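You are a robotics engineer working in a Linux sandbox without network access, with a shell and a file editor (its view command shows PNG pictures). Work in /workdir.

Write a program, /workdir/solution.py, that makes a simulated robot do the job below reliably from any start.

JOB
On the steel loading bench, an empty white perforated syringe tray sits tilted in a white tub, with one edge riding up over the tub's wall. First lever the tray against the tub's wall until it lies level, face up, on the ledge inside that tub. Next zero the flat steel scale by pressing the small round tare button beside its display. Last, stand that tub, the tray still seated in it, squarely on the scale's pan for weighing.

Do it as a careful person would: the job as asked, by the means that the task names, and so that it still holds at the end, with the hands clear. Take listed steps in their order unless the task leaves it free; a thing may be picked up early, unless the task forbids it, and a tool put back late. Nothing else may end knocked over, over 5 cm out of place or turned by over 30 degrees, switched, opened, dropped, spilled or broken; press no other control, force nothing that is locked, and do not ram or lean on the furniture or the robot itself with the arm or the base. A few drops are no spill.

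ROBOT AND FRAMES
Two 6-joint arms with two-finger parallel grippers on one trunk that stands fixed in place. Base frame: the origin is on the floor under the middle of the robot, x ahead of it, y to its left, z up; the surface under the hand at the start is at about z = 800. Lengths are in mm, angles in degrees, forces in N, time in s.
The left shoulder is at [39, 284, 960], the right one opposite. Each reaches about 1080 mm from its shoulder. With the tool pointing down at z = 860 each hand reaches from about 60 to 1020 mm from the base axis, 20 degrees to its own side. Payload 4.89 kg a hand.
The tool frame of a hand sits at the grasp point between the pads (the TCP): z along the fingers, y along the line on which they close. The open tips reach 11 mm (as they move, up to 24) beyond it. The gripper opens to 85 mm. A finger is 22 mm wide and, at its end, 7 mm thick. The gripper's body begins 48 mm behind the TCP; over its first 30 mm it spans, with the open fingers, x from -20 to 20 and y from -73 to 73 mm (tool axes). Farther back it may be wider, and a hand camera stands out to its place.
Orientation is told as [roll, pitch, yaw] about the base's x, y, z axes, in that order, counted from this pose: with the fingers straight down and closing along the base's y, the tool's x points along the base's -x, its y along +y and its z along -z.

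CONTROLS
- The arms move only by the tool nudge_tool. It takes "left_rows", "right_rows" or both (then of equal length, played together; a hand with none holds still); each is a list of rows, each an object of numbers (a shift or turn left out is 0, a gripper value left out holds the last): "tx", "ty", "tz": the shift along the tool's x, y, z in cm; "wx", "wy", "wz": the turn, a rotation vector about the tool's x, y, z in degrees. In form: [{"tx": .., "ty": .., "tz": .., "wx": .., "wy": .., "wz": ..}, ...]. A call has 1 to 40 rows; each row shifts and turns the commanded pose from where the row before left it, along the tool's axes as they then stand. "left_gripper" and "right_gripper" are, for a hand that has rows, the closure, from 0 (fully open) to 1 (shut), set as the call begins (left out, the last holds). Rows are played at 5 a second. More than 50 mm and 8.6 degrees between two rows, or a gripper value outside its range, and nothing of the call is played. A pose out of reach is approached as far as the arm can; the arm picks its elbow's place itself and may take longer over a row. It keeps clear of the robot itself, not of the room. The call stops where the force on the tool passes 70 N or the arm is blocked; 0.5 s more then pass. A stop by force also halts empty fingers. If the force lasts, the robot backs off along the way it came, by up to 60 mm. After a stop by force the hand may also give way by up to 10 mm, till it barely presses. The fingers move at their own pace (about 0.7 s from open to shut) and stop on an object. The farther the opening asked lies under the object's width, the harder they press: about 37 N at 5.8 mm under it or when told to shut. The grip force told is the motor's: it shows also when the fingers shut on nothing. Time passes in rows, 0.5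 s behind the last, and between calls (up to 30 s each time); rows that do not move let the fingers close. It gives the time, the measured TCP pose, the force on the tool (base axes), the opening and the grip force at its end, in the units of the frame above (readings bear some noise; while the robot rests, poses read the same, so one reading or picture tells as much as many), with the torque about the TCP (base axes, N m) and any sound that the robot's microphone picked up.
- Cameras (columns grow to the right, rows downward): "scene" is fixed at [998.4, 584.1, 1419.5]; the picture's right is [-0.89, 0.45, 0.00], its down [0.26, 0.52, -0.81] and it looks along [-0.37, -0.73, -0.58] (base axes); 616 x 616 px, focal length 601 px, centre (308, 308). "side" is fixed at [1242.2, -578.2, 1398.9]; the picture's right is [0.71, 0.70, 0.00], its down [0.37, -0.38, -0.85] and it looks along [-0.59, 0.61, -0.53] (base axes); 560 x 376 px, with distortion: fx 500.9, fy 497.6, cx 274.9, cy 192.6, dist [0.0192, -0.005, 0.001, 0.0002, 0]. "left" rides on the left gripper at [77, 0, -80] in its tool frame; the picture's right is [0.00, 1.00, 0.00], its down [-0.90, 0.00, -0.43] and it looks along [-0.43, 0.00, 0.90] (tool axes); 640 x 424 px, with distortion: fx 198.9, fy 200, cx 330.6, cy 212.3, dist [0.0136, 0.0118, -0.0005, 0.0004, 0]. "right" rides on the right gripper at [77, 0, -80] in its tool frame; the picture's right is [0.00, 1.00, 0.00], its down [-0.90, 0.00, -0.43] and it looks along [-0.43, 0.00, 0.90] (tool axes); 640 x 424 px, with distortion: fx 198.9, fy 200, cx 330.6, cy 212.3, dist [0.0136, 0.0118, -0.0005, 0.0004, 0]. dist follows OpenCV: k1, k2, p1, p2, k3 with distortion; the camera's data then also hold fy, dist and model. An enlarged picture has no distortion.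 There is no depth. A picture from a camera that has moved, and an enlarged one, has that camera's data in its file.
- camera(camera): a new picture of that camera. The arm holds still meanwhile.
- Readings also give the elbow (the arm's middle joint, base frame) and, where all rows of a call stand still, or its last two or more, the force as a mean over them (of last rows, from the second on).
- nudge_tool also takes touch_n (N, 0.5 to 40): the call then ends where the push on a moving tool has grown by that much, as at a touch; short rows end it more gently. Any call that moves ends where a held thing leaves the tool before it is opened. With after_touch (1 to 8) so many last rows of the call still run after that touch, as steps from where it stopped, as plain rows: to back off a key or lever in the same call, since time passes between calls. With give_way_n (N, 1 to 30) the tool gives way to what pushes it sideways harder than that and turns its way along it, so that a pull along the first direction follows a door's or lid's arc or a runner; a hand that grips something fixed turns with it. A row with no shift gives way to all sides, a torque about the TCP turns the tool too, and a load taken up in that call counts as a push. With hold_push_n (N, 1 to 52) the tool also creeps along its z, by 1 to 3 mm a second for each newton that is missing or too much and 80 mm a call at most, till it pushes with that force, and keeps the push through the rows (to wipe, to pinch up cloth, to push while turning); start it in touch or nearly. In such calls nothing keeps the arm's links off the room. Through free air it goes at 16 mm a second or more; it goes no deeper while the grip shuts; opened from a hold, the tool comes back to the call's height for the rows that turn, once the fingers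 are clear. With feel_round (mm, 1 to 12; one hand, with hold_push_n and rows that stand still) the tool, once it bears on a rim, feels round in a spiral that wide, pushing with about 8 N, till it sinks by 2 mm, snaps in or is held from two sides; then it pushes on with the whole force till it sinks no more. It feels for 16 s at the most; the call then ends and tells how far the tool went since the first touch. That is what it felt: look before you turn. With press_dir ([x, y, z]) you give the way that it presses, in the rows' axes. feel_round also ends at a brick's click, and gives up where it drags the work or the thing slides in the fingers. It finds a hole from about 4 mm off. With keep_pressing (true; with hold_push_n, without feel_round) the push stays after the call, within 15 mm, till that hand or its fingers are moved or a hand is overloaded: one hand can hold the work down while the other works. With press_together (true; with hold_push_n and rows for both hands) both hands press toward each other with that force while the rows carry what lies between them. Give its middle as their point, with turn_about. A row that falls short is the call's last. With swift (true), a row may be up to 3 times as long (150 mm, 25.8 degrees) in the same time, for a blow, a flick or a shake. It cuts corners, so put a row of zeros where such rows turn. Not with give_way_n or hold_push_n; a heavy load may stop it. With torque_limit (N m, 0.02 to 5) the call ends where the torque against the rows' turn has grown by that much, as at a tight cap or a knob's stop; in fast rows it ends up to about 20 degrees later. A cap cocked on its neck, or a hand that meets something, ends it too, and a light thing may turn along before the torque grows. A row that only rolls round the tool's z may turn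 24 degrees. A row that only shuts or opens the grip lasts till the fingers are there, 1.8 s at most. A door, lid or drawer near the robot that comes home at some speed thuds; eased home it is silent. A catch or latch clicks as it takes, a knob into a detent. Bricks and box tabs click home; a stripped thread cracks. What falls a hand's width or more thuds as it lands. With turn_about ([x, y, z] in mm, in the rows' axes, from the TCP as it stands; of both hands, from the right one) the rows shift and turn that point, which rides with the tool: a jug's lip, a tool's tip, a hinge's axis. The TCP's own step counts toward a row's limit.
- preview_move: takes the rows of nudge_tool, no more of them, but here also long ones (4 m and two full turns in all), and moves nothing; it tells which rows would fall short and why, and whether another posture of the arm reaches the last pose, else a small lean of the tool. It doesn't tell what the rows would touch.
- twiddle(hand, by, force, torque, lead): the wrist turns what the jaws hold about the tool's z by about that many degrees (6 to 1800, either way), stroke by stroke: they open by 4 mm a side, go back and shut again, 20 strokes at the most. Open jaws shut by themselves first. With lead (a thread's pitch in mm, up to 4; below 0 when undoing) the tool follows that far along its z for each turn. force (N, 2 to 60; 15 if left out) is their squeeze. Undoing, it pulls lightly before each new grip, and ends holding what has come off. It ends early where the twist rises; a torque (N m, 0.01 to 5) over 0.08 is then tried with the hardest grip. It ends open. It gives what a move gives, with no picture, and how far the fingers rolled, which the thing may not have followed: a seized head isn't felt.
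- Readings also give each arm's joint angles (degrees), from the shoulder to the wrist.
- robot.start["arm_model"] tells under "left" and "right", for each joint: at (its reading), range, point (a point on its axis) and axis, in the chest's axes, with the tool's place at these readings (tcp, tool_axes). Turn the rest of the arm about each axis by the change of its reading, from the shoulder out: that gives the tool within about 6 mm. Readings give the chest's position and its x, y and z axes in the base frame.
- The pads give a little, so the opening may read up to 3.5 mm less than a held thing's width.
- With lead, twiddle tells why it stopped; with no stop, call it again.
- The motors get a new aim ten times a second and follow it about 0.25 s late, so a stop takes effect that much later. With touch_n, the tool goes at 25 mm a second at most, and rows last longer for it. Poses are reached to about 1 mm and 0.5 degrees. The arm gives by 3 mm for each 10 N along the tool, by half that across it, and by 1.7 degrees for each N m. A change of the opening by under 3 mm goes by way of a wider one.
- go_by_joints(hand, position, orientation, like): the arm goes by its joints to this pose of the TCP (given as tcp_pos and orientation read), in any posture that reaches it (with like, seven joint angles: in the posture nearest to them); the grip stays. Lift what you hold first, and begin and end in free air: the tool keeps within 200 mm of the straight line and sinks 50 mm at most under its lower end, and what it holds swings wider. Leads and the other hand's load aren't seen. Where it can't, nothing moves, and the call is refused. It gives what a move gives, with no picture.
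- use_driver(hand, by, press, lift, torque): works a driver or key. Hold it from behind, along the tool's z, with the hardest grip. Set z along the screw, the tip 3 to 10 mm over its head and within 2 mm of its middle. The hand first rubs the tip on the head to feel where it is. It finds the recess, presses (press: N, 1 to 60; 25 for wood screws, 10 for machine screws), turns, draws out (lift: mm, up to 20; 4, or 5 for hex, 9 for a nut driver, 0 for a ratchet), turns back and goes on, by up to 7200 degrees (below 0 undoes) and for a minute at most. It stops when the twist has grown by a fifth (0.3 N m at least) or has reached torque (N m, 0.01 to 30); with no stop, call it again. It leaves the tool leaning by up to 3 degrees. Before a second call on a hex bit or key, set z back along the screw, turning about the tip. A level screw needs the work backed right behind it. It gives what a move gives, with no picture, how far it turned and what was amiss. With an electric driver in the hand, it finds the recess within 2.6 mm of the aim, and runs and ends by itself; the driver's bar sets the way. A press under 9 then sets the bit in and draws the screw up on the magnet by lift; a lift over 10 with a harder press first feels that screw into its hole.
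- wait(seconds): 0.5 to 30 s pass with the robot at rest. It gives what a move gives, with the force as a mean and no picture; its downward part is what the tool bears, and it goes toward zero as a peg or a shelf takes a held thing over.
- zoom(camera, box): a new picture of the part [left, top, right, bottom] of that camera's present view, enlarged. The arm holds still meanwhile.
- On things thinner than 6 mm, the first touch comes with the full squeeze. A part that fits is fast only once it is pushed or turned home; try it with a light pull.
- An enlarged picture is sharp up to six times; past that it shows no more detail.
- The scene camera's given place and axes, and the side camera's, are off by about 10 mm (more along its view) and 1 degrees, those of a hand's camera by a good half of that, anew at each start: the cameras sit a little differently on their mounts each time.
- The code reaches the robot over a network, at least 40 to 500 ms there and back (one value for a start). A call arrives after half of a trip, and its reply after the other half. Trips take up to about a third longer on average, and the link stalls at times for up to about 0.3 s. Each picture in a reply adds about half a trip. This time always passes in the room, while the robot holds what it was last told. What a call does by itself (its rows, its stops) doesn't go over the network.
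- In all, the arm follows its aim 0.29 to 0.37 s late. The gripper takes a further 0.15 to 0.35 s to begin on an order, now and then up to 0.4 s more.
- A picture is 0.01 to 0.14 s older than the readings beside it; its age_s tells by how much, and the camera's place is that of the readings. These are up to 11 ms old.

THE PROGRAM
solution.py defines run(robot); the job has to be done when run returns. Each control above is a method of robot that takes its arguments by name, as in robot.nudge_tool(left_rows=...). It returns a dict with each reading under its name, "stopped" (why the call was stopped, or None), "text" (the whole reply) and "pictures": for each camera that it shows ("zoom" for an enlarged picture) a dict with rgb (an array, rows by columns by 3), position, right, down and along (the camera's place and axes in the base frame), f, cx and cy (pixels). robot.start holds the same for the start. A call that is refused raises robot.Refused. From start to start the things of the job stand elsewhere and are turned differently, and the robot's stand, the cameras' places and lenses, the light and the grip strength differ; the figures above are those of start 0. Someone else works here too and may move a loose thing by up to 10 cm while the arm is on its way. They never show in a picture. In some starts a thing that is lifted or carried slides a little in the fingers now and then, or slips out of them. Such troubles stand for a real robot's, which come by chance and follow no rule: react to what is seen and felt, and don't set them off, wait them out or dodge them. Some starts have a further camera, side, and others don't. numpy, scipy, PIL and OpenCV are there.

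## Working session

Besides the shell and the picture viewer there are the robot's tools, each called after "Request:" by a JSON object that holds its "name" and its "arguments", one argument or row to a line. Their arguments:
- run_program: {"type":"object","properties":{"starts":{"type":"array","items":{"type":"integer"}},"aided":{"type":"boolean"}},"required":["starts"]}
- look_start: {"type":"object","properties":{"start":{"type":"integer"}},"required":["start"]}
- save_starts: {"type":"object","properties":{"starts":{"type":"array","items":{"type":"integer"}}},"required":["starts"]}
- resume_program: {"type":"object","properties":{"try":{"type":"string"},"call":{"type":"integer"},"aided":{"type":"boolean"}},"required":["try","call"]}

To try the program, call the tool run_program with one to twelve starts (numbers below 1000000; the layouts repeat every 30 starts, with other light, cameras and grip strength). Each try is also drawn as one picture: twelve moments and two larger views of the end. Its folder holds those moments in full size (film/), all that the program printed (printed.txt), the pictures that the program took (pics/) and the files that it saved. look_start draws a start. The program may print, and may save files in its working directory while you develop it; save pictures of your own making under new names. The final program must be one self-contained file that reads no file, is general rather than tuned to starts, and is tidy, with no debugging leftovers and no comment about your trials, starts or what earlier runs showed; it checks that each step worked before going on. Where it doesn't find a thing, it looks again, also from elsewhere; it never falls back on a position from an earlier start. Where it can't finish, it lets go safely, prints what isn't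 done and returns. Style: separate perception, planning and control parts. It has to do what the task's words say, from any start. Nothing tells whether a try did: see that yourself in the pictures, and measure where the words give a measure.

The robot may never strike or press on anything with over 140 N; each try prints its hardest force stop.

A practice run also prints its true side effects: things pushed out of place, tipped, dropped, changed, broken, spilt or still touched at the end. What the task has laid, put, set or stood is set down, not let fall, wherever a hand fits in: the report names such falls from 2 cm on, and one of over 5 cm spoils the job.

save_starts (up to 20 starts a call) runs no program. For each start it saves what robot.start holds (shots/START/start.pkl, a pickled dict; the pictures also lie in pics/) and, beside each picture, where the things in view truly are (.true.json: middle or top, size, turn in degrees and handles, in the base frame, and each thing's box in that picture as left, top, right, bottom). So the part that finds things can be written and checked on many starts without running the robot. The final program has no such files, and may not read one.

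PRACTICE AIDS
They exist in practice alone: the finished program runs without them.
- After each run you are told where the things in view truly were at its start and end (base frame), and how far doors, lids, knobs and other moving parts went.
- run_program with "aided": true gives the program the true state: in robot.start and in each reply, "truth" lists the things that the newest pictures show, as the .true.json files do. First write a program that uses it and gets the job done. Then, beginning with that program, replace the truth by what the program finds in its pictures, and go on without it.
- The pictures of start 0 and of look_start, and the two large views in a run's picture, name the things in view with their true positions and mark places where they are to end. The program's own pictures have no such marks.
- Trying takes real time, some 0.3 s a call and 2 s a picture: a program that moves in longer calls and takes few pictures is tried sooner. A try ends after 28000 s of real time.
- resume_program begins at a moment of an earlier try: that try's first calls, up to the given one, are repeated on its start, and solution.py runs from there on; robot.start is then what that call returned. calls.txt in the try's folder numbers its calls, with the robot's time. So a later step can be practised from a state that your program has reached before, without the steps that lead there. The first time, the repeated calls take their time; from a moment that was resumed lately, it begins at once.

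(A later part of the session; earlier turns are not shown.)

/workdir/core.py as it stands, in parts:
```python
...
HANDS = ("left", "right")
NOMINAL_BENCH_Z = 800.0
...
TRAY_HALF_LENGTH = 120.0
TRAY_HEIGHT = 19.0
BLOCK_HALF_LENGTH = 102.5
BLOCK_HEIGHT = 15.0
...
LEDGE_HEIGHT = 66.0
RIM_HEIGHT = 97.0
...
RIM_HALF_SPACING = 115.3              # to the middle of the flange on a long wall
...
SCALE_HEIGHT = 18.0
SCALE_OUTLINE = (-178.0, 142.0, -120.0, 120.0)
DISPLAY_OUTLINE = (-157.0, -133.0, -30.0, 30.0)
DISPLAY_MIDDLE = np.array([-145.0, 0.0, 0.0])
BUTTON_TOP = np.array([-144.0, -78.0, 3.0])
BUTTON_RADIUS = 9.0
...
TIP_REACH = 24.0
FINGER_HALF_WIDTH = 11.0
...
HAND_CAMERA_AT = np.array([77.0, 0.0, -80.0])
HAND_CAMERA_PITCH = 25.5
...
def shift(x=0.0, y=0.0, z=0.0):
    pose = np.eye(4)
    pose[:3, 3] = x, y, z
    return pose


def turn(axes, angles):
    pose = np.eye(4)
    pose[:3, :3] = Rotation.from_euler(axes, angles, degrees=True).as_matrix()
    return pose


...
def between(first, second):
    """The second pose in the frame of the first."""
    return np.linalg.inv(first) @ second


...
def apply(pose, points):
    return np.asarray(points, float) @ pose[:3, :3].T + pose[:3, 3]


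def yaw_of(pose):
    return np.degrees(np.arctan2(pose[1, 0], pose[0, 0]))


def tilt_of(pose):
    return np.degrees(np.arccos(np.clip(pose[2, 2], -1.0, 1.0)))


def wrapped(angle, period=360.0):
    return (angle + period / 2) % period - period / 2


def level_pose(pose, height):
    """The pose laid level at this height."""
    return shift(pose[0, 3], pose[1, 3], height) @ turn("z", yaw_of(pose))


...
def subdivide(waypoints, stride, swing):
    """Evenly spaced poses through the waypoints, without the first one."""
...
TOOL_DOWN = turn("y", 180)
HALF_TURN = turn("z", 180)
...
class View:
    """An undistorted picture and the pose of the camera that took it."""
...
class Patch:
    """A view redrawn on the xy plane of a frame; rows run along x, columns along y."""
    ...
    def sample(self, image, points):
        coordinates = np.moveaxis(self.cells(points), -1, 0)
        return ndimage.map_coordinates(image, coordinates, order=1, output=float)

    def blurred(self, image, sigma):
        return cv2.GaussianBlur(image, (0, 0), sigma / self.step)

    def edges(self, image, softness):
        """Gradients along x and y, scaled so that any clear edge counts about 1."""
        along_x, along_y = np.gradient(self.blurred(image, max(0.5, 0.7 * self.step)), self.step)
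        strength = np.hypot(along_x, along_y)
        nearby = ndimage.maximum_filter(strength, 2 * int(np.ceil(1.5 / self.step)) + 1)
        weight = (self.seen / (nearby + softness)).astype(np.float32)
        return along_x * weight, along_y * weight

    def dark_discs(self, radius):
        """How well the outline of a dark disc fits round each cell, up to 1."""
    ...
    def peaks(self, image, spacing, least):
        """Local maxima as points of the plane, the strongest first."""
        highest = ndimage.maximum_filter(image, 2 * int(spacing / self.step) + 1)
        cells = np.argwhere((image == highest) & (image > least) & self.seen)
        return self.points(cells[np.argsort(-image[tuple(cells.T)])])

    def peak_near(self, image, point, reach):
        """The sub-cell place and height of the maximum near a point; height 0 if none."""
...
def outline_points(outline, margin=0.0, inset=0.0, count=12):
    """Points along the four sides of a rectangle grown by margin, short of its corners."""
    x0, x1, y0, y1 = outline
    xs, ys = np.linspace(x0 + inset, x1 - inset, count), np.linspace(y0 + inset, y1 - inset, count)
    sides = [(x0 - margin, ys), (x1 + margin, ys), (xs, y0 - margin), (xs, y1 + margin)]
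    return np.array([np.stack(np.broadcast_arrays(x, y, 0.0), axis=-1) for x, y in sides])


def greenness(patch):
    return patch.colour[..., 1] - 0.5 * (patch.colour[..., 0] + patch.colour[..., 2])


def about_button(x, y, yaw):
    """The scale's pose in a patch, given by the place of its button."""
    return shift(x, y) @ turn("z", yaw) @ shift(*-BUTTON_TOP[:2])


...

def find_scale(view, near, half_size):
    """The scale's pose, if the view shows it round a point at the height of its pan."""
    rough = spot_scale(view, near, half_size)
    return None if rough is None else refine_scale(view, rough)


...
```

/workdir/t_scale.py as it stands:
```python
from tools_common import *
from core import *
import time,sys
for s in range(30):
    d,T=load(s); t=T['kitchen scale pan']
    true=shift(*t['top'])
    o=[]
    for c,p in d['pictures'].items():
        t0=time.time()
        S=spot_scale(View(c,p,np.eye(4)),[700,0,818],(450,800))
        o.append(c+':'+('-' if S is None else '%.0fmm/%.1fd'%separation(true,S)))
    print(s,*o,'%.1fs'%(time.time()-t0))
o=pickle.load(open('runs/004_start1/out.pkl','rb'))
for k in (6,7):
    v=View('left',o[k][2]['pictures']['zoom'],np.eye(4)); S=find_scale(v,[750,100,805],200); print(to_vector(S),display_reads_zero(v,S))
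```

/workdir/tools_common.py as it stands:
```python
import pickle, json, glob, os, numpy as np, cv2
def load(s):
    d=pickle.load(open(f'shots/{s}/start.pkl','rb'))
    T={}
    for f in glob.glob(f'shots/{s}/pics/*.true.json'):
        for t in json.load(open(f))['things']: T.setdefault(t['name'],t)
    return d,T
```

```bash
cd /workdir; python3 - <<'E'
s=open('src/c_scale.py').read()
a=s.index('def about_button'); b=s.index('def find_scale')
s=s[:a]+'''def window_fit(patch, green, middle):
    """How clearly a pale green window with print stands out at a point, and its yaw."""
    yaws = np.arange(-90.0, 90.0, 3.0)
    frames = [shift(*middle) @ turn("z", yaw) @ shift(*-DISPLAY_MIDDLE) for yaw in yaws]

    def ring(image, margin, inset):
        points = outline_points(DISPLAY_OUTLINE, margin, inset)
        return patch.sample(image, np.array([apply(frame, points) for frame in frames]))

    within, around = np.median(ring(green, -4.0, 4.0), axis=2), np.median(ring(green, 6.0, 0.0), axis=2)
    best = np.argmax(ring(green, -3.0, 3.0).mean(axis=(1, 2)) - ring(green, 3.0, 0.0).mean(axis=(1, 2)))
    ink = np.median(ring(patch.grey, -3.0, 3.0)[best]) - ring(patch.grey, -10.0, 15.0)[best].min()
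    if ink < 0.08 or within[best].max() > 0.16 or abs(around[best]).max() > 0.08:
        return 0.0, 0.0
    return within[best].min() - around[best].max(), yaws[best]


def spot_scale(view, near, half_size):
    """The rough pose of the best pair of a display and a dark spot beside it, or None."""
    patch = Patch(view, shift(*near), half_size, 1.0)
    green = patch.blurred(greenness(patch), 1.5)
    pale = np.where(green < 0.16, np.maximum(green, -0.03), 0.0).astype(np.float32)
    kernel = cv2.getStructuringElement(cv2.MORPH_ELLIPSE, (29, 29))
    hollows = cv2.morphologyEx(patch.blurred(patch.grey, 1.0), cv2.MORPH_BLACKHAT, kernel)
    spots = patch.blurred(hollows, 6.0) - patch.blurred(hollows, 14.0)
    buttons = patch.peaks(spots, 8.0, 0.015)
    offset = BUTTON_TOP[:2] - DISPLAY_MIDDLE[:2]
    best, best_score = None, 0.0
    for middle in patch.peaks(patch.blurred(pale, 14.0) - patch.blurred(pale, 30.0), 10.0, 0.004)[:40]:
        contrast, window_yaw = window_fit(patch, green, middle)
        if contrast < 0.008:
            continue
        for button in buttons[abs(np.linalg.norm(buttons - middle, axis=1) - np.linalg.norm(offset)) < 8.0]:
            towards = button - middle
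            yaw = np.degrees(np.arctan2(towards[1], towards[0]) - np.arctan2(offset[1], offset[0]))
            score = min(contrast, 0.05) * min(patch.sample(spots, button[None])[0], 0.1)
            if abs(wrapped(yaw - window_yaw, 180.0)) < 9.0 and score > best_score:
                best, best_score = shift(*button) @ turn("z", yaw) @ shift(*-BUTTON_TOP[:2]), score
    return None if best is None else patch.frame @ best


def refine_scale(view, pose):
    """Centres the button, then turns the scale about it till its edges fit; None if they don't."""
    patch = Patch(view, pose @ shift(*BUTTON_TOP), 22.0, 0.4)
    discs = np.max([patch.dark_discs(BUTTON_RADIUS * size) for size in (0.94, 1.0, 1.06)], axis=0)
    centre, fit = patch.peak_near(discs, np.zeros(3), 6.0)
    if fit < 0.3:
        return None
    patch = Patch(view, pose @ shift(*centre), (200.0, 150.0), 0.8)
    gradients = [patch.edges(patch.colour[..., channel], 0.02) for channel in range(3)]
    across = [patch.blurred(np.mean([abs(pair[axis]) for pair in gradients], axis=0), 0.8) for axis in (0, 1)]
    outlines = outline_points(DISPLAY_OUTLINE, inset=2.0, count=30), outline_points(SCALE_OUTLINE, -0.5, 25.0, 60)

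    def edge_fit(candidate):
        return np.mean([patch.sample(across[index // 2], apply(candidate, side)).mean()
                        for outline in outlines for index, side in enumerate(outline)])

    best = max((shift(*BUTTON_TOP) @ turn("z", yaw) @ shift(*-BUTTON_TOP) for yaw in np.arange(-6.0, 6.0, 0.1)),
               key=edge_fit)
    return patch.frame @ best if edge_fit(best) > 0.15 else None


'''+s[b:]
open('src/c_scale.py','w').write(s)
E
cat src/[a-c]_*.py > core.py; python3 t_scale.py
```

```text
0 scene:5mm/3.2d right:- left:5mm/2.3d side:19mm/0.7d 0.5s
1 scene:15mm/0.7d right:- left:- side:- 0.5s
2 scene:19mm/3.0d right:19mm/2.1d left:10mm/2.1d side:6mm/2.2d 0.5s
3 scene:3mm/1.4d right:- left:- side:- 0.5s
4 scene:23mm/2.3d right:- left:- side:2mm/2.1d 0.5s
5 scene:11mm/1.5d right:19mm/3.8d left:- side:25mm/1.5d 0.5s
6 scene:9mm/1.5d right:7mm/4.4d left:- side:- 0.5s
7 scene:- right:17mm/2.1d left:- side:14mm/0.7d 0.5s
8 scene:20mm/2.9d right:- left:- side:- 0.5s
9 scene:10mm/0.7d right:9mm/2.9d left:- side:13mm/0.7d 0.5s
10 scene:28mm/0.7d right:20mm/3.6d left:6mm/2.2d side:20mm/0.6d 0.5s
11 scene:8mm/1.5d right:- left:- side:- 0.5s
12 scene:14mm/2.2d right:- left:- side:- 0.5s
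13 scene:14mm/3.0d right:- left:- side:393mm/13.3d 0.5s
14 scene:8mm/1.5d right:15mm/2.2d left:- side:17mm/0.7d 0.5s
15 scene:6mm/2.9d right:11mm/1.4d left:- side:- 0.5s
16 scene:16mm/3.1d right:- left:- side:9mm/1.5d 0.6s
17 scene:- right:17mm/2.2d left:- side:- 0.5s
18 scene:11mm/1.5d right:14mm/2.1d left:- side:- 0.5s
19 scene:3mm/2.9d right:- left:- side:5mm/2.1d 0.5s
20 scene:15mm/2.9d right:- left:11mm/1.5d side:21mm/2.3d 0.5s
21 scene:- right:14mm/2.8d left:- side:- 0.5s
22 scene:12mm/2.9d right:- left:- side:- 0.5s
23 scene:13mm/1.5d right:- left:- side:11mm/2.0d 0.5s
24 scene:22mm/2.3d right:- left:3mm/1.5d side:3mm/0.7d 0.5s
25 scene:23mm/0.7d right:- left:- side:10mm/1.5d 0.5s
26 scene:6mm/0.7d right:- left:- side:4mm/0.7d 0.5s
27 scene:23mm/0.7d right:8mm/2.1d left:- side:- 0.6s
28 scene:24mm/2.3d right:22mm/2.2d left:- side:13mm/3.6d 0.6s
29 scene:12mm/1.5d right:- left:- side:22mm/1.4d 0.6sTraceback (most recent call last):
  File "/workdir/t_scale.py", line 15, in <module>
    v=View('left',o[k][2]['pictures']['zoom'],np.eye(4)); S=find_scale(v,[750,100,805],200); print(to_vector(S),display_reads_zero(v,S))
                                                                                                   ~~~~~~~~~^^^
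  File "/workdir/core.py", line 84, in to_vector
    return np.r_[pose[:3, 3], Rotation.from_matrix(pose[:3, :3]).as_rotvec(degrees=True)]
                 ~~~~^^^^^^^
TypeError: 'NoneType' object is not subscriptable
```

```bash
cd /workdir; cat > t2.py <<'E'
from tools_common import *
from core import *
def dbg(v,t):
    patch=Patch(v,shift(*t)@shift(-144,0),200,1.0)
    green = patch.blurred(greenness(patch), 1.5)
    pale = np.where(green < 0.16, np.maximum(green, -0.03), 0.0).astype(np.float32)
    kernel = cv2.getStructuringElement(cv2.MORPH_ELLIPSE, (29, 29))
    hollows = cv2.morphologyEx(patch.blurred(patch.grey, 1.0), cv2.MORPH_BLACKHAT, kernel)
    spots = patch.blurred(hollows, 6.0) - patch.blurred(hollows, 14.0)
    print('btn',[(b[:2],patch.sample(spots,b[None]).round(3)) for b in patch.peaks(spots, 8.0, 0.005) if np.linalg.norm(b-[0,-78,0])<35])
    D=patch.blurred(pale, 14.0) - patch.blurred(pale, 30.0)
    print('   win',[(m[:2],patch.sample(D,m[None]).round(3),np.round(window_fit(patch,green,m),3)) for m in patch.peaks(D,10,.002) if np.linalg.norm(m)<40], spot_scale(v,t,300) is not None)
if __name__=='__main__':
  for s,c in [(7,'scene'),(17,'scene'),(21,'scene'),(5,'left'),(6,'left'),(8,'side'),(21,'side'),(22,'side')]:
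    d,T=load(s); dbg(View(c,d['pictures'][c],np.eye(4)),T['kitchen scale pan']['top'])
  o=pickle.load(open('runs/004_start1/out.pkl','rb'))
  for k in (6,7): dbg(View('left',o[k][2]['pictures']['zoom'],np.eye(4)),[896,120,805])
E
python3 t2.py
```

```text
btn [(array([  6., -84.]), array([0.073])), (array([-23., -85.]), array([0.01]))]
   win [(array([ 8., -7.]), array([0.023]), array([0.036, 9.   ]))] False
btn [(array([ 15., -53.]), array([0.151])), (array([-10., -85.]), array([0.014])), (array([ 16., -96.]), array([0.007]))]
   win [(array([16., 15.]), array([0.018]), array([-0.018,  0.   ]))] False
btn [(array([-13., -69.]), array([0.131]))]
   win [(array([-13.,  10.]), array([0.021]), array([0.02, 9.  ]))] False
btn [(array([  2., -77.]), array([0.13]))]
   win [(array([ 2., 10.]), array([0.011]), array([-0.014,  0.   ]))] False
btn [(array([  7., -82.]), array([0.15]))]
   win [(array([7., 2.]), array([0.016]), array([-0.001,  0.   ]))] False
btn [(array([  6., -93.]), array([0.046]))]
   win [(array([10., -9.]), array([0.013]), array([ 8.0e-03, -1.8e+01]))] False
btn [(array([  2., -86.]), array([0.119]))]
   win [(array([-1., -9.]), array([0.012]), array([4.0e-03, 1.8e+01]))] False
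btn [(array([ 15., -85.]), array([0.127])), (array([-25., -55.]), array([0.009]))]
   win [(array([  9., -14.]), array([0.011]), array([-2.0e-03,  3.9e+01]))] False
btn [(array([  7., -68.]), array([0.321]))]
   win [(array([ 8., 20.]), array([0.016]), array([-0.04,  0.  ]))] False
btn [(array([  7., -68.]), array([0.314])), (array([-27., -93.]), array([0.008]))]
   win [(array([ 7., 12.]), array([0.024]), array([0.035, 0.   ]))] True
```

```bash
cd /workdir; python3 - <<'E'
s=open('src/c_scale.py').read()
a=s.index('def window_fit'); b=s.index('def refine_scale')
s=s[:a]+'''def spot_scale(view, near, half_size):
    """The rough pose of the best pair of a dark spot and a pale green window with print, or None."""
    patch = Patch(view, shift(*near), half_size, 1.0)
    green, grey = patch.blurred(greenness(patch), 1.5), patch.blurred(patch.grey, 1.0)
    hollows = cv2.morphologyEx(grey, cv2.MORPH_BLACKHAT, cv2.getStructuringElement(cv2.MORPH_ELLIPSE, (29, 29)))
    spots = patch.blurred(hollows, 6.0) - patch.blurred(hollows, 14.0)
    placings = [turn("z", yaw) @ shift(*-BUTTON_TOP[:2]) @ shift(y=slack)
                for yaw in range(-180, 180, 2) for slack in (-3.0, 0.0, 3.0)]
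    printed, inside, outside = (
        np.array([apply(placing, outline_points(DISPLAY_OUTLINE, margin, inset, 9)) for placing in placings])
        for margin, inset in ((-10.0, 15.0), (-4.0, 4.0), (5.0, 0.0)))
    surround = outline_points((-15.0, 15.0, -15.0, 15.0))
    best, best_score = None, 0.0
    for button in patch.peaks(spots, 8.0, 0.015)[:300]:
        strength = patch.sample(spots, button[None])[0]
        if np.percentile(patch.sample(spots, surround + button), 90) > 0.1 * strength:
            continue
        within, around = patch.sample(green, inside + button), patch.sample(green, outside + button)
        index = np.argmax(np.minimum(within, 0.1).mean(axis=(1, 2)) - around.mean(axis=(1, 2)))
        within, around = np.median(within[index], axis=1), np.median(around[index], axis=1)
        ink = np.median(patch.sample(grey, inside[index] + button)) - patch.sample(grey, printed[index] + button).min()
        contrast = np.sort(within - around)[:2].mean()
        score = min(contrast, 0.05) * min(strength, 0.1)
        if contrast > 0.012 and ink > 0.06 and within.max() < 0.18 and score > best_score:
            best, best_score = shift(*button) @ placings[index // 3 * 3 + 1], score
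    return None if best is None else patch.frame @ best


'''+s[b:]
open('src/c_scale.py','w').write(s)
E
cat src/[a-c]_*.py > core.py; python3 t_scale.py | tr '\n' '|'
```

```text
0 scene:7mm/4.0d right:1000mm/140.0d left:5mm/2.0d side:- 0.4s|1 scene:18mm/2.0d right:9mm/0.0d left:- side:- 0.4s|2 scene:- right:- left:10mm/2.0d side:6mm/2.0d 0.5s|3 scene:3mm/2.0d right:- left:- side:- 0.5s|4 scene:- right:13mm/4.0d left:398mm/42.0d side:2mm/2.0d 0.4s|5 scene:12mm/2.0d right:931mm/48.0d left:2mm/0.0d side:26mm/2.0d 0.5s|6 scene:10mm/2.0d right:6mm/4.0d left:8mm/0.0d side:- 0.4s|7 scene:- right:16mm/2.0d left:8mm/0.0d side:12mm/0.0d 0.5s|8 scene:22mm/2.0d right:- left:15mm/2.0d side:- 0.5s|9 scene:- right:- left:5mm/0.0d side:14mm/0.0d 0.4s|10 scene:29mm/0.0d right:20mm/4.0d left:5mm/2.0d side:- 0.4s|11 scene:8mm/2.0d right:- left:8mm/2.0d side:- 0.4s|12 scene:15mm/2.0d right:16mm/6.0d left:3mm/2.0d side:- 0.4s|13 scene:12mm/2.0d right:- left:12mm/4.0d side:336mm/80.0d 0.5s|14 scene:- right:- left:15mm/2.0d side:17mm/0.0d 0.4s|15 scene:6mm/2.0d right:- left:- side:8mm/0.0d 0.4s|16 scene:- right:45mm/16.0d left:- side:10mm/2.0d 0.5s|17 scene:29mm/0.0d right:17mm/2.0d left:7mm/0.0d side:- 0.4s|18 scene:10mm/2.0d right:339mm/66.0d left:6mm/2.0d side:- 0.5s|19 scene:- right:- left:3mm/2.0d side:5mm/2.0d 0.5s|20 scene:16mm/2.0d right:- left:12mm/2.0d side:21mm/2.0d 0.5s|21 scene:- right:- left:13mm/2.0d side:473mm/20.0d 0.4s|22 scene:10mm/2.0d right:- left:- side:- 0.4s|23 scene:14mm/2.0d right:- left:4mm/0.0d side:- 0.5s|24 scene:23mm/2.0d right:- left:1mm/2.0d side:- 0.5s|25 scene:36mm/26.0d right:- left:- side:12mm/2.0d 0.5s|26 scene:8mm/0.0d right:1009mm/142.0d left:- side:- 0.4s|27 scene:- right:- left:- side:- 0.4s|28 scene:25mm/2.0d right:21mm/2.0d left:220mm/122.0d side:14mm/2.0d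 0.4s|29 scene:13mm/2.0d right:999mm/142.0d left:396mm/2.0d side:22mm/2.0d 0.5s|[ 9.04243369e+02  1.28947725e+02  8.05000000e+02  0.00000000e+00|  0.00000000e+00 -7.00000000e-01] True|[ 9.03865071e+02  1.26991591e+02  8.05000000e+02  0.00000000e+00|  0.00000000e+00 -9.00000000e-01] True|
```

```bash
cd /workdir; python3 - <<'E'
s=open('src/c_scale.py').read()
a=s.index('def spot_scale'); b=s.index('def refine_scale')
s=s[:a]+'''def correlation(samples, template):
    samples, template = samples - samples.mean(axis=-1, keepdims=True), template - template.mean()
    return samples @ template / (np.linalg.norm(samples, axis=-1) * np.linalg.norm(template) + 1e-9)


def spot_scale(view, near, half_size):
    """The rough pose of the best pair of a dark spot and a pale green window with print, or None."""
    patch = Patch(view, shift(*near), half_size, 1.0)
    green, grey = patch.blurred(greenness(patch), 2.0), patch.blurred(patch.grey, 1.0)
    hollows = cv2.morphologyEx(grey, cv2.MORPH_BLACKHAT, cv2.getStructuringElement(cv2.MORPH_ELLIPSE, (29, 29)))
    spots = patch.blurred(hollows, 6.0) - patch.blurred(hollows, 14.0)
    strip = np.array([(x, y, 0.0) for x in range(-22, 23, 4) for y in range(-60, 61, 4)])
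    window = ((abs(strip[:, 0]) < 12) & (abs(strip[:, 1]) < 30)).astype(float)
    printed = (abs(strip[:, 0]) < 8) & (abs(strip[:, 1]) < 18)
    placings = [turn("z", yaw) @ shift(*-BUTTON_TOP[:2]) for yaw in range(-180, 180, 2)]
    strips = np.array([apply(placing, strip + DISPLAY_MIDDLE) for placing in placings])
    best, best_score = None, 0.0
    for button in patch.peaks(spots, 8.0, 0.03)[:250]:
        tint = patch.sample(green, strips + button)
        match = correlation(tint, window)
        index = np.argmax(match)
        shade = patch.sample(grey, strips[index] + button)
        ink = np.median(shade[window > 0]) - shade[printed].min()
        score = match[index] + min(patch.sample(spots, button[None])[0], 0.15)
        if match[index] > 0.62 and ink > 0.06 and np.median(tint[index][window > 0]) < 0.18 and score > best_score:
            best, best_score = shift(*button) @ placings[index], score
    return None if best is None else patch.frame @ best


'''+s[b:]
open('src/c_scale.py','w').write(s)
E
cat src/[a-c]_*.py > core.py; python3 t_scale.py | tr '\n' '|'
```

```text
0 scene:7mm/4.0d right:351mm/8.0d left:5mm/2.0d side:17mm/0.0d 1.0s|1 scene:18mm/2.0d right:9mm/0.0d left:387mm/10.0d side:21mm/2.0d 1.0s|2 scene:22mm/2.0d right:18mm/2.0d left:10mm/2.0d side:6mm/2.0d 1.0s|3 scene:3mm/2.0d right:19mm/2.0d left:- side:- 1.0s|4 scene:24mm/2.0d right:13mm/4.0d left:328mm/8.0d side:2mm/2.0d 0.9s|5 scene:12mm/2.0d right:19mm/4.0d left:2mm/0.0d side:26mm/2.0d 0.9s|6 scene:10mm/2.0d right:12mm/6.0d left:8mm/0.0d side:9mm/2.0d 0.9s|7 scene:14mm/2.0d right:16mm/2.0d left:8mm/0.0d side:12mm/0.0d 1.0s|8 scene:22mm/2.0d right:- left:366mm/10.0d side:294mm/20.0d 0.8s|9 scene:9mm/0.0d right:7mm/2.0d left:5mm/0.0d side:14mm/0.0d 0.8s|10 scene:29mm/0.0d right:20mm/4.0d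 left:5mm/2.0d side:22mm/0.0d 0.8s|11 scene:8mm/2.0d right:31mm/14.0d left:8mm/2.0d side:14mm/2.0d 0.9s|12 scene:15mm/2.0d right:16mm/6.0d left:3mm/2.0d side:7mm/2.0d 0.8s|13 scene:12mm/2.0d right:- left:275mm/150.0d side:15mm/2.0d 0.9s|14 scene:9mm/2.0d right:15mm/2.0d left:15mm/2.0d side:19mm/2.0d 1.0s|15 scene:6mm/2.0d right:11mm/2.0d left:- side:8mm/0.0d 0.9s|16 scene:15mm/4.0d right:45mm/16.0d left:8mm/0.0d side:10mm/2.0d 1.0s|17 scene:29mm/0.0d right:20mm/4.0d left:7mm/0.0d side:7mm/2.0d 0.8s|18 scene:10mm/2.0d right:13mm/2.0d left:6mm/2.0d side:9mm/2.0d 0.9s|19 scene:3mm/4.0d right:15mm/4.0d left:3mm/2.0d side:5mm/2.0d 1.0s|20 scene:16mm/2.0d right:5mm/2.0d left:7mm/0.0d side:21mm/2.0d 1.0s|21 scene:16mm/0.0d right:14mm/2.0d left:355mm/2.0d side:3mm/2.0d 0.8s|22 scene:10mm/2.0d right:316mm/116.0d left:315mm/8.0d side:17mm/0.0d 0.8s|23 scene:14mm/2.0d right:6mm/2.0d left:4mm/0.0d side:10mm/2.0d 1.0s|24 scene:23mm/2.0d right:90mm/30.0d left:1mm/2.0d side:1mm/0.0d 0.7s|25 scene:19mm/2.0d right:354mm/8.0d left:8mm/2.0d side:12mm/2.0d 0.9s|26 scene:8mm/0.0d right:13mm/4.0d left:10mm/2.0d side:5mm/0.0d 1.0s|27 scene:22mm/0.0d right:8mm/2.0d left:312mm/16.0d side:2mm/0.0d 0.9s|28 scene:25mm/2.0d right:21mm/2.0d left:- side:14mm/2.0d 0.9s|29 scene:13mm/2.0d right:13mm/2.0d left:8mm/4.0d side:22mm/2.0d 1.0s|[ 9.04243369e+02  1.28947725e+02  8.05000000e+02  0.00000000e+00|  0.00000000e+00 -7.00000000e-01] True|[ 9.03865071e+02  1.26991591e+02  8.05000000e+02  0.00000000e+00|  0.00000000e+00 -9.00000000e-01] True|
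```

```bash
cd /workdir; cat > src/d_plan.py <<'E'
# ======================================================================================
# Planning
# ======================================================================================

SIDE = {"left": 1.0, "right": -1.0}
UPPER_ARM, FOREARM, WRIST_LINK, WRIST_OFFSET, WRIST_TO_TCP = 425.0, 392.0, 100.0, 134.0, 242.0
SPAN_LIMITS = (200.0, 803.0)          # shoulder to wrist
ROLL_LIMIT = 160.0
ARM_CLEARANCE = 150.0                 # between the middle lines of the two arms

LOOK_ABOVE_AXIS = 14.0                # keeps what a hand looks at clear of its fingers
GRIP_DEPTH = 22.5                     # finger tips under the rim, still above the tray's plate
GRIP_HOVER = 55.0
CARRY_HEIGHT = 46.0                   # the tub's underside above the bench
RUN_IN = 260.0                        # the tub comes in along the scale's axis from this far


def tool_attitude(yaw, lean=0.0):
    """Fingers down and leaning forward along yaw, with the camera behind them."""
    return turn("z", yaw) @ turn("y", -lean) @ TOOL_DOWN


def rest_pose(hand):
    return shift(420.0, 560.0 * SIDE[hand], NOMINAL_BENCH_Z + 330.0) @ tool_attitude(0.0)


class Arms:
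    """What the two arms reach with their elbows up."""

    def __init__(self, start):
        chest = np.array(start["chest position"])
        self.base = {hand: chest + start["arm_model"][hand]["point"][0] for hand in HANDS}

    def bearing(self, hand, point):
        return np.degrees(np.arctan2(point[1] - self.base[hand][1], point[0] - self.base[hand][0]))

    def nearest_first(self, point):
        return sorted(HANDS, key=lambda hand: np.linalg.norm(point - self.base[hand]))

    def skeleton(self, hand, pose):
        """The arm's middle line from shoulder to TCP, or None if the pose is out of reach."""
        base, along = self.base[hand], pose[:3, 2]
        wrist = pose[:3, 3] - WRIST_TO_TCP * along
        radius = np.linalg.norm((wrist - base)[:2])
        if radius < 2 * WRIST_OFFSET:
            return None
        heading = self.bearing(hand, wrist) + SIDE[hand] * np.degrees(np.arcsin(WRIST_OFFSET / radius))
        ahead, normal, up = turn("z", heading)[:3, :3].T
        link = np.cross(along, normal)
        link /= np.linalg.norm(link)
        knuckle = wrist - WRIST_LINK * link
        out, rise = (knuckle - base) @ ahead, (knuckle - base) @ up
        span = np.hypot(out, rise)
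        if not SPAN_LIMITS[0] < span < SPAN_LIMITS[1] or -pose[:3, 0] @ link < np.cos(np.radians(ROLL_LIMIT)):
            return None
        slope = np.arctan2(rise, out) + np.arccos((span ** 2 + UPPER_ARM ** 2 - FOREARM ** 2) / (2 * span * UPPER_ARM))
        elbow = base + UPPER_ARM * (np.cos(slope) * ahead + np.sin(slope) * up)
        inward = -SIDE[hand] * WRIST_OFFSET * normal
        return np.array([base + inward, elbow + inward, elbow, knuckle - inward, knuckle, wrist, pose[:3, 3]])

    def reaches(self, hand, *poses):
        return all(self.skeleton(hand, pose) is not None for pose in poses)

    def fit_together(self, poses):
        """Whether both hands reach their poses with room between the arms."""
        lines = [self.skeleton(hand, poses[hand]) for hand in HANDS]
        if any(line is None for line in lines):
            return False
        left, right = (np.linspace(line[:-1], line[1:], 9).reshape(-1, 3) for line in lines)
        return cdist(left, right).min() > ARM_CLEARANCE

    def free_paths(self, starts, goals, stride=45.0, swing=7.0):
        """Straight paths of equal length on which no wrist rolls past its end."""
        ends = {}
        for hand in goals:
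            ends[hand] = []
            for pose in (starts[hand], goals[hand]):
                angles = Rotation.from_matrix((pose @ TOOL_DOWN)[:3, :3]).as_euler("xyz", degrees=True)
                bearing = self.bearing(hand, pose[:3, 3])
                angles[2] = bearing + wrapped(angles[2] - bearing)
                ends[hand].append(np.r_[pose[:3, 3], angles])
        count = 1 + int(max(max(np.linalg.norm((b - a)[:3]) / stride, np.linalg.norm((b - a)[3:]) / swing)
                            for a, b in ends.values()))
        return {hand: [shift(*step[:3]) @ turn("xyz", step[3:]) @ TOOL_DOWN for step in np.linspace(a, b, count + 1)[1:]]
                for hand, (a, b) in ends.items()}


def plan_look(arms, hand, target, swing, slant, distance):
    """A tool pose whose camera sees the target from about this side, slant and distance."""
    for share, extra in itertools.product((1.0, 0.5, 0.0), (0.0, 1.0, 2.0, 3.0, 4.0)):
        yaw = arms.bearing(hand, target) + share * swing
        angle = min(slant + 10.0 * extra, 55.0)
        camera = target - (distance + 40.0 * extra) * tool_attitude(yaw, angle)[:3, 2]
        pose = shift(*camera) @ tool_attitude(yaw, angle + LOOK_ABOVE_AXIS - HAND_CAMERA_PITCH) @ shift(*-HAND_CAMERA_AT)
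        if arms.reaches(hand, pose):
            return pose
    return None


def downhill(tray):
    return tray if tray[2, 0] <= 0 else tray @ HALF_TURN


def low_edge(tray):
    """The middle of the tray's lower edge, which rests on the ledge."""
    return apply(downhill(tray), [TRAY_HALF_LENGTH, 0.0, -TRAY_HEIGHT])


def plan_lever(arms, tray, overrun):
    """The hand, hover pose and stroke that work the tray over the wall onto the ledge.

    The shut fingers bear on the raised end of the block. The tray's underside stays on the
    wall and its low edge on the ledge, so it turns about the wall as it goes.
    """
    tray = downhill(tray)
    ledge = shift(*low_edge(tray)) @ turn("z", yaw_of(tray))
    rise = RIM_HEIGHT - LEDGE_HEIGHT
    last = np.sqrt((2 * TRAY_HALF_LENGTH) ** 2 - rise ** 2)
    from_wall = min(rise / np.tan(max(np.arcsin(-tray[2, 0]), 0.01)), last)
    contact = [-TRAY_HALF_LENGTH - BLOCK_HALF_LENGTH, 0.0, TRAY_HEIGHT - BLOCK_HEIGHT + 6.5]
    tips = [apply(shift(travel) @ turn("y", np.degrees(np.arctan2(rise, from_wall + travel))), contact)
            for travel in np.arange(0.0, last - from_wall + overrun, 3.0)]
    tips.insert(0, tips[0] + [-8.0, 0.0, 8.0 * rise / from_wall])
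    for hand in arms.nearest_first(tray[:3, 3]):
        ahead = abs(wrapped(yaw_of(tray) - arms.bearing(hand, tray[:3, 3]))) < 110.0
        stroke = [ledge @ shift(*tip) @ shift(-FINGER_HALF_WIDTH, 0.0, TIP_REACH) @ tool_attitude(0.0 if ahead else 180.0)
                  for tip in tips]
        hover = shift(z=45.0) @ stroke[0]
        if arms.reaches(hand, hover, shift(z=45.0) @ stroke[-1]):
            return hand, hover, stroke
    return None


def plan_press(arms, scale):
    """The hand and the pose at which its shut finger tips just touch the button."""
    button = apply(scale, BUTTON_TOP)
    for lean, hand in itertools.product((0.0, 12.0, 24.0), arms.nearest_first(button)):
        heel = FINGER_HALF_WIDTH if lean else 0.0
        pose = shift(*button) @ tool_attitude(arms.bearing(hand, button), lean) @ shift(-heel, 0.0, -TIP_REACH)
        if arms.reaches(hand, pose, shift(z=90.0) @ pose):
            return hand, pose
    return None


def tub_under(tray):
    """The pose of the tub in which this tray is seated."""
    tub = tray @ shift(z=-LEDGE_HEIGHT - TRAY_HEIGHT)
    return level_pose(tray, tub[2, 3]) if tilt_of(tray) < 1.0 else tub


def rim_grip(hand, along, lean):
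    """The tool's pose, in the tub's frame, astride the long wall on that hand's side."""
    lowest = TIP_REACH * np.cos(np.radians(lean)) + FINGER_HALF_WIDTH * abs(np.sin(np.radians(lean)))
    return shift(along, SIDE[hand] * RIM_HALF_SPACING, RIM_HEIGHT - GRIP_DEPTH + lowest) @ tool_attitude(0.0, lean)


def backed_off(pose, distance=GRIP_HOVER):
    return pose @ shift(z=-distance)


def carry_route(tub, scale):
    """The tub's waypoints from its place to above the pan, clear of what flanks the scale."""
    above = scale @ shift(z=CARRY_HEIGHT - SCALE_HEIGHT)
    lifted = level_pose(tub, above[2, 3])
    x, y = between(above, lifted)[:2, 3]
    if x > -RUN_IN and abs(y) < 60.0 and abs(yaw_of(between(above, lifted))) < 25.0:
        return [lifted, above @ shift(min(x, 0.0)), above]
    return [lifted, above @ shift(-RUN_IN), above]


def plan_carry(arms, tub, scale):
    """The tub's pose, either way round, and the two rim grips that take it to the pan; or None."""
    options = []
    for frame in (tub, tub @ HALF_TURN):
        swing = abs(yaw_of(between(scale, frame)))
        if swing > 135.0:
            continue
        path = [frame] + subdivide([frame, *carry_route(frame, scale), scale], 80.0, 15.0)
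        spots = {}
        for hand in HANDS:
            spots[hand] = []
            for along, lean in itertools.product(range(-90, 1, 15), range(0, 36, 7)):
                poses = [pose @ rim_grip(hand, along, lean) for pose in path]
                poses = [backed_off(poses[-1]), backed_off(poses[0])] + poses[::-1]
                if arms.reaches(hand, *poses):
                    spots[hand].append((along, lean, poses))
        for left, right in itertools.product(spots["left"], spots["right"]):
            cost = abs(left[0] + right[0]) / 2 + 0.1 * (abs(left[1] - 14) + abs(right[1] - 14)) + 0.2 * swing
            options.append((cost, frame, left, right))
    for _, frame, left, right in sorted(options, key=lambda option: option[0]):
        if all(arms.fit_together(dict(zip(HANDS, poses))) for poses in zip(left[2], right[2])):
            return frame, {"left": rim_grip("left", *left[:2]), "right": rim_grip("right", *right[:2])}
    return None


E
cat src/[a-d]_*.py > core.py
cat > t_plan.py <<'E'
from tools_common import *
from core import *
import time
rng=np.random.default_rng(0)
for s in range(30):
    d,T=load(s); A=Arms(d); t=T['empty syringe tub']
    tub=shift(*t['centre'][:2],800)@turn('z',t['yaw']); sc=shift(*T['kitchen scale pan']['top'])
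    t_=T['empty syringe tray']; tray=shift(*t_['centre'])@turn('z',t_['yaw'])@turn('y',11.63)@shift(z=9.5)
    t0=time.time(); p=plan_carry(A,tub,sc); dt=time.time()-t0
    ok=0
    for k in range(4):
        a=rng.uniform(0,6.28); ok+=plan_carry(A,shift(100*np.cos(a),100*np.sin(a))@tub,sc) is not None
    pr=plan_press(A,sc)
    print(s,t['centre'][:2],t['yaw'],sc[:2,3],None if p is None else (round(yaw_of(p[0])),[(int(g[0,3]),round(180-tilt_of(g))) for g in p[1].values()]),ok,'%.1fs'%dt,plan_lever(A,tray,6)[0],pr[0],round(180-tilt_of(pr[1])))
E
python3 t_plan.py
```

```text
0 [653.0, -193.0] -116.0 [938. 116.] (64, [(0, 14), (0, 28)]) 4 0.1s right left 0
1 [598.0, -249.0] -2.0 [896. 120.] (-2, [(0, 14), (0, 21)]) 4 0.1s right left 0
2 [537.0, -215.0] -32.0 [862. 170.] (-32, [(0, 14), (0, 14)]) 4 0.1s right left 0
3 [536.0, -229.0] -144.0 [973. 220.] (36, [(0, 14), (-60, 35)]) 4 0.1s right left 0
4 [639.0, -176.0] -30.0 [937. 170.] (-30, [(0, 14), (0, 35)]) 4 0.1s right left 0
5 [544.0, -163.0] 54.0 [938.  70.] (54, [(0, 14), (0, 21)]) 4 0.2s right right 0
6 [698.0, -346.0] 3.0 [988.  70.] (3, [(0, 21), (0, 35)]) 4 0.1s right right 12
7 [495.0, -314.0] -91.0 [899. 120.] (-91, [(0, 14), (0, 21)]) 4 0.2s right left 0
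8 [428.0, -307.0] 88.0 [893. 120.] (-92, [(0, 14), (0, 14)]) 4 0.2s right left 0
9 [521.0, -113.0] 159.0 [891. 170.] (-21, [(0, 14), (0, 21)]) 4 0.1s right left 0
10 [457.0, -132.0] 1.0 [837. 220.] (1, [(0, 14), (0, 21)]) 2 0.1s right left 0
11 [576.0, -59.0] -1.0 [988. 164.] (-1, [(0, 14), (-45, 35)]) 4 0.1s right left 0
12 [547.0, -154.0] 58.0 [988. 170.] (58, [(0, 14), (-45, 35)]) 4 0.1s right left 0
13 [505.0, -213.0] 173.0 [914. 220.] (-7, [(0, 14), (0, 35)]) 4 0.1s right left 0
14 [651.0, -264.0] -66.0 [890. 170.] (-66, [(0, 21), (0, 21)]) 4 0.1s right left 0
15 [498.0, -209.0] 150.0 [938.  78.] (-30, [(0, 14), (0, 21)]) 3 0.1s right left 0
16 [522.0, -99.0] -131.0 [912. 170.] (49, [(0, 14), (0, 28)]) 4 0.1s right left 0
17 [501.0, -287.0] -22.0 [938. 121.] (-22, [(0, 14), (0, 28)]) 2 0.1s right left 0
18 [535.0, -236.0] 5.0 [836. 170.] (5, [(0, 14), (0, 14)]) 4 0.1s right left 0
19 [632.0, -261.0] -66.0 [938. 125.] (-66, [(0, 14), (0, 28)]) 4 0.1s right left 0
20 [555.0, -65.0] 97.0 [888. 118.] (-83, [(0, 14), (0, 14)]) 4 0.2s right left 0
21 [475.0, -300.0] -112.0 [954. 120.] (68, [(0, 14), (0, 35)]) 4 0.1s right left 0
22 [510.0, -220.0] 105.0 [843. 170.] (-75, [(0, 14), (0, 14)]) 4 0.2s right left 0
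23 [595.0, -291.0] -147.0 [909. 170.] (33, [(0, 14), (0, 28)]) 4 0.1s right left 0
24 [498.0, -277.0] 115.0 [888. 128.] (-65, [(0, 14), (0, 14)]) 4 0.1s right left 0
25 [714.0, -133.0] 88.0 [949. 170.] (88, [(0, 14), (-15, 35)]) 2 0.1s right left 0
26 [572.0, -197.0] -29.0 [938. 137.] (-29, [(0, 14), (0, 28)]) 4 0.1s right left 0
27 [475.0, -141.0] 52.0 [868. 170.] (52, [(0, 14), (0, 21)]) 4 0.1s right left 0
28 [496.0, -252.0] -55.0 [923. 170.] (-55, [(0, 14), (0, 28)]) 4 0.1s right left 0
29 [506.0, -209.0] 75.0 [888.  83.] (75, [(0, 0), (0, 14)]) 4 0.2s right left 0
```

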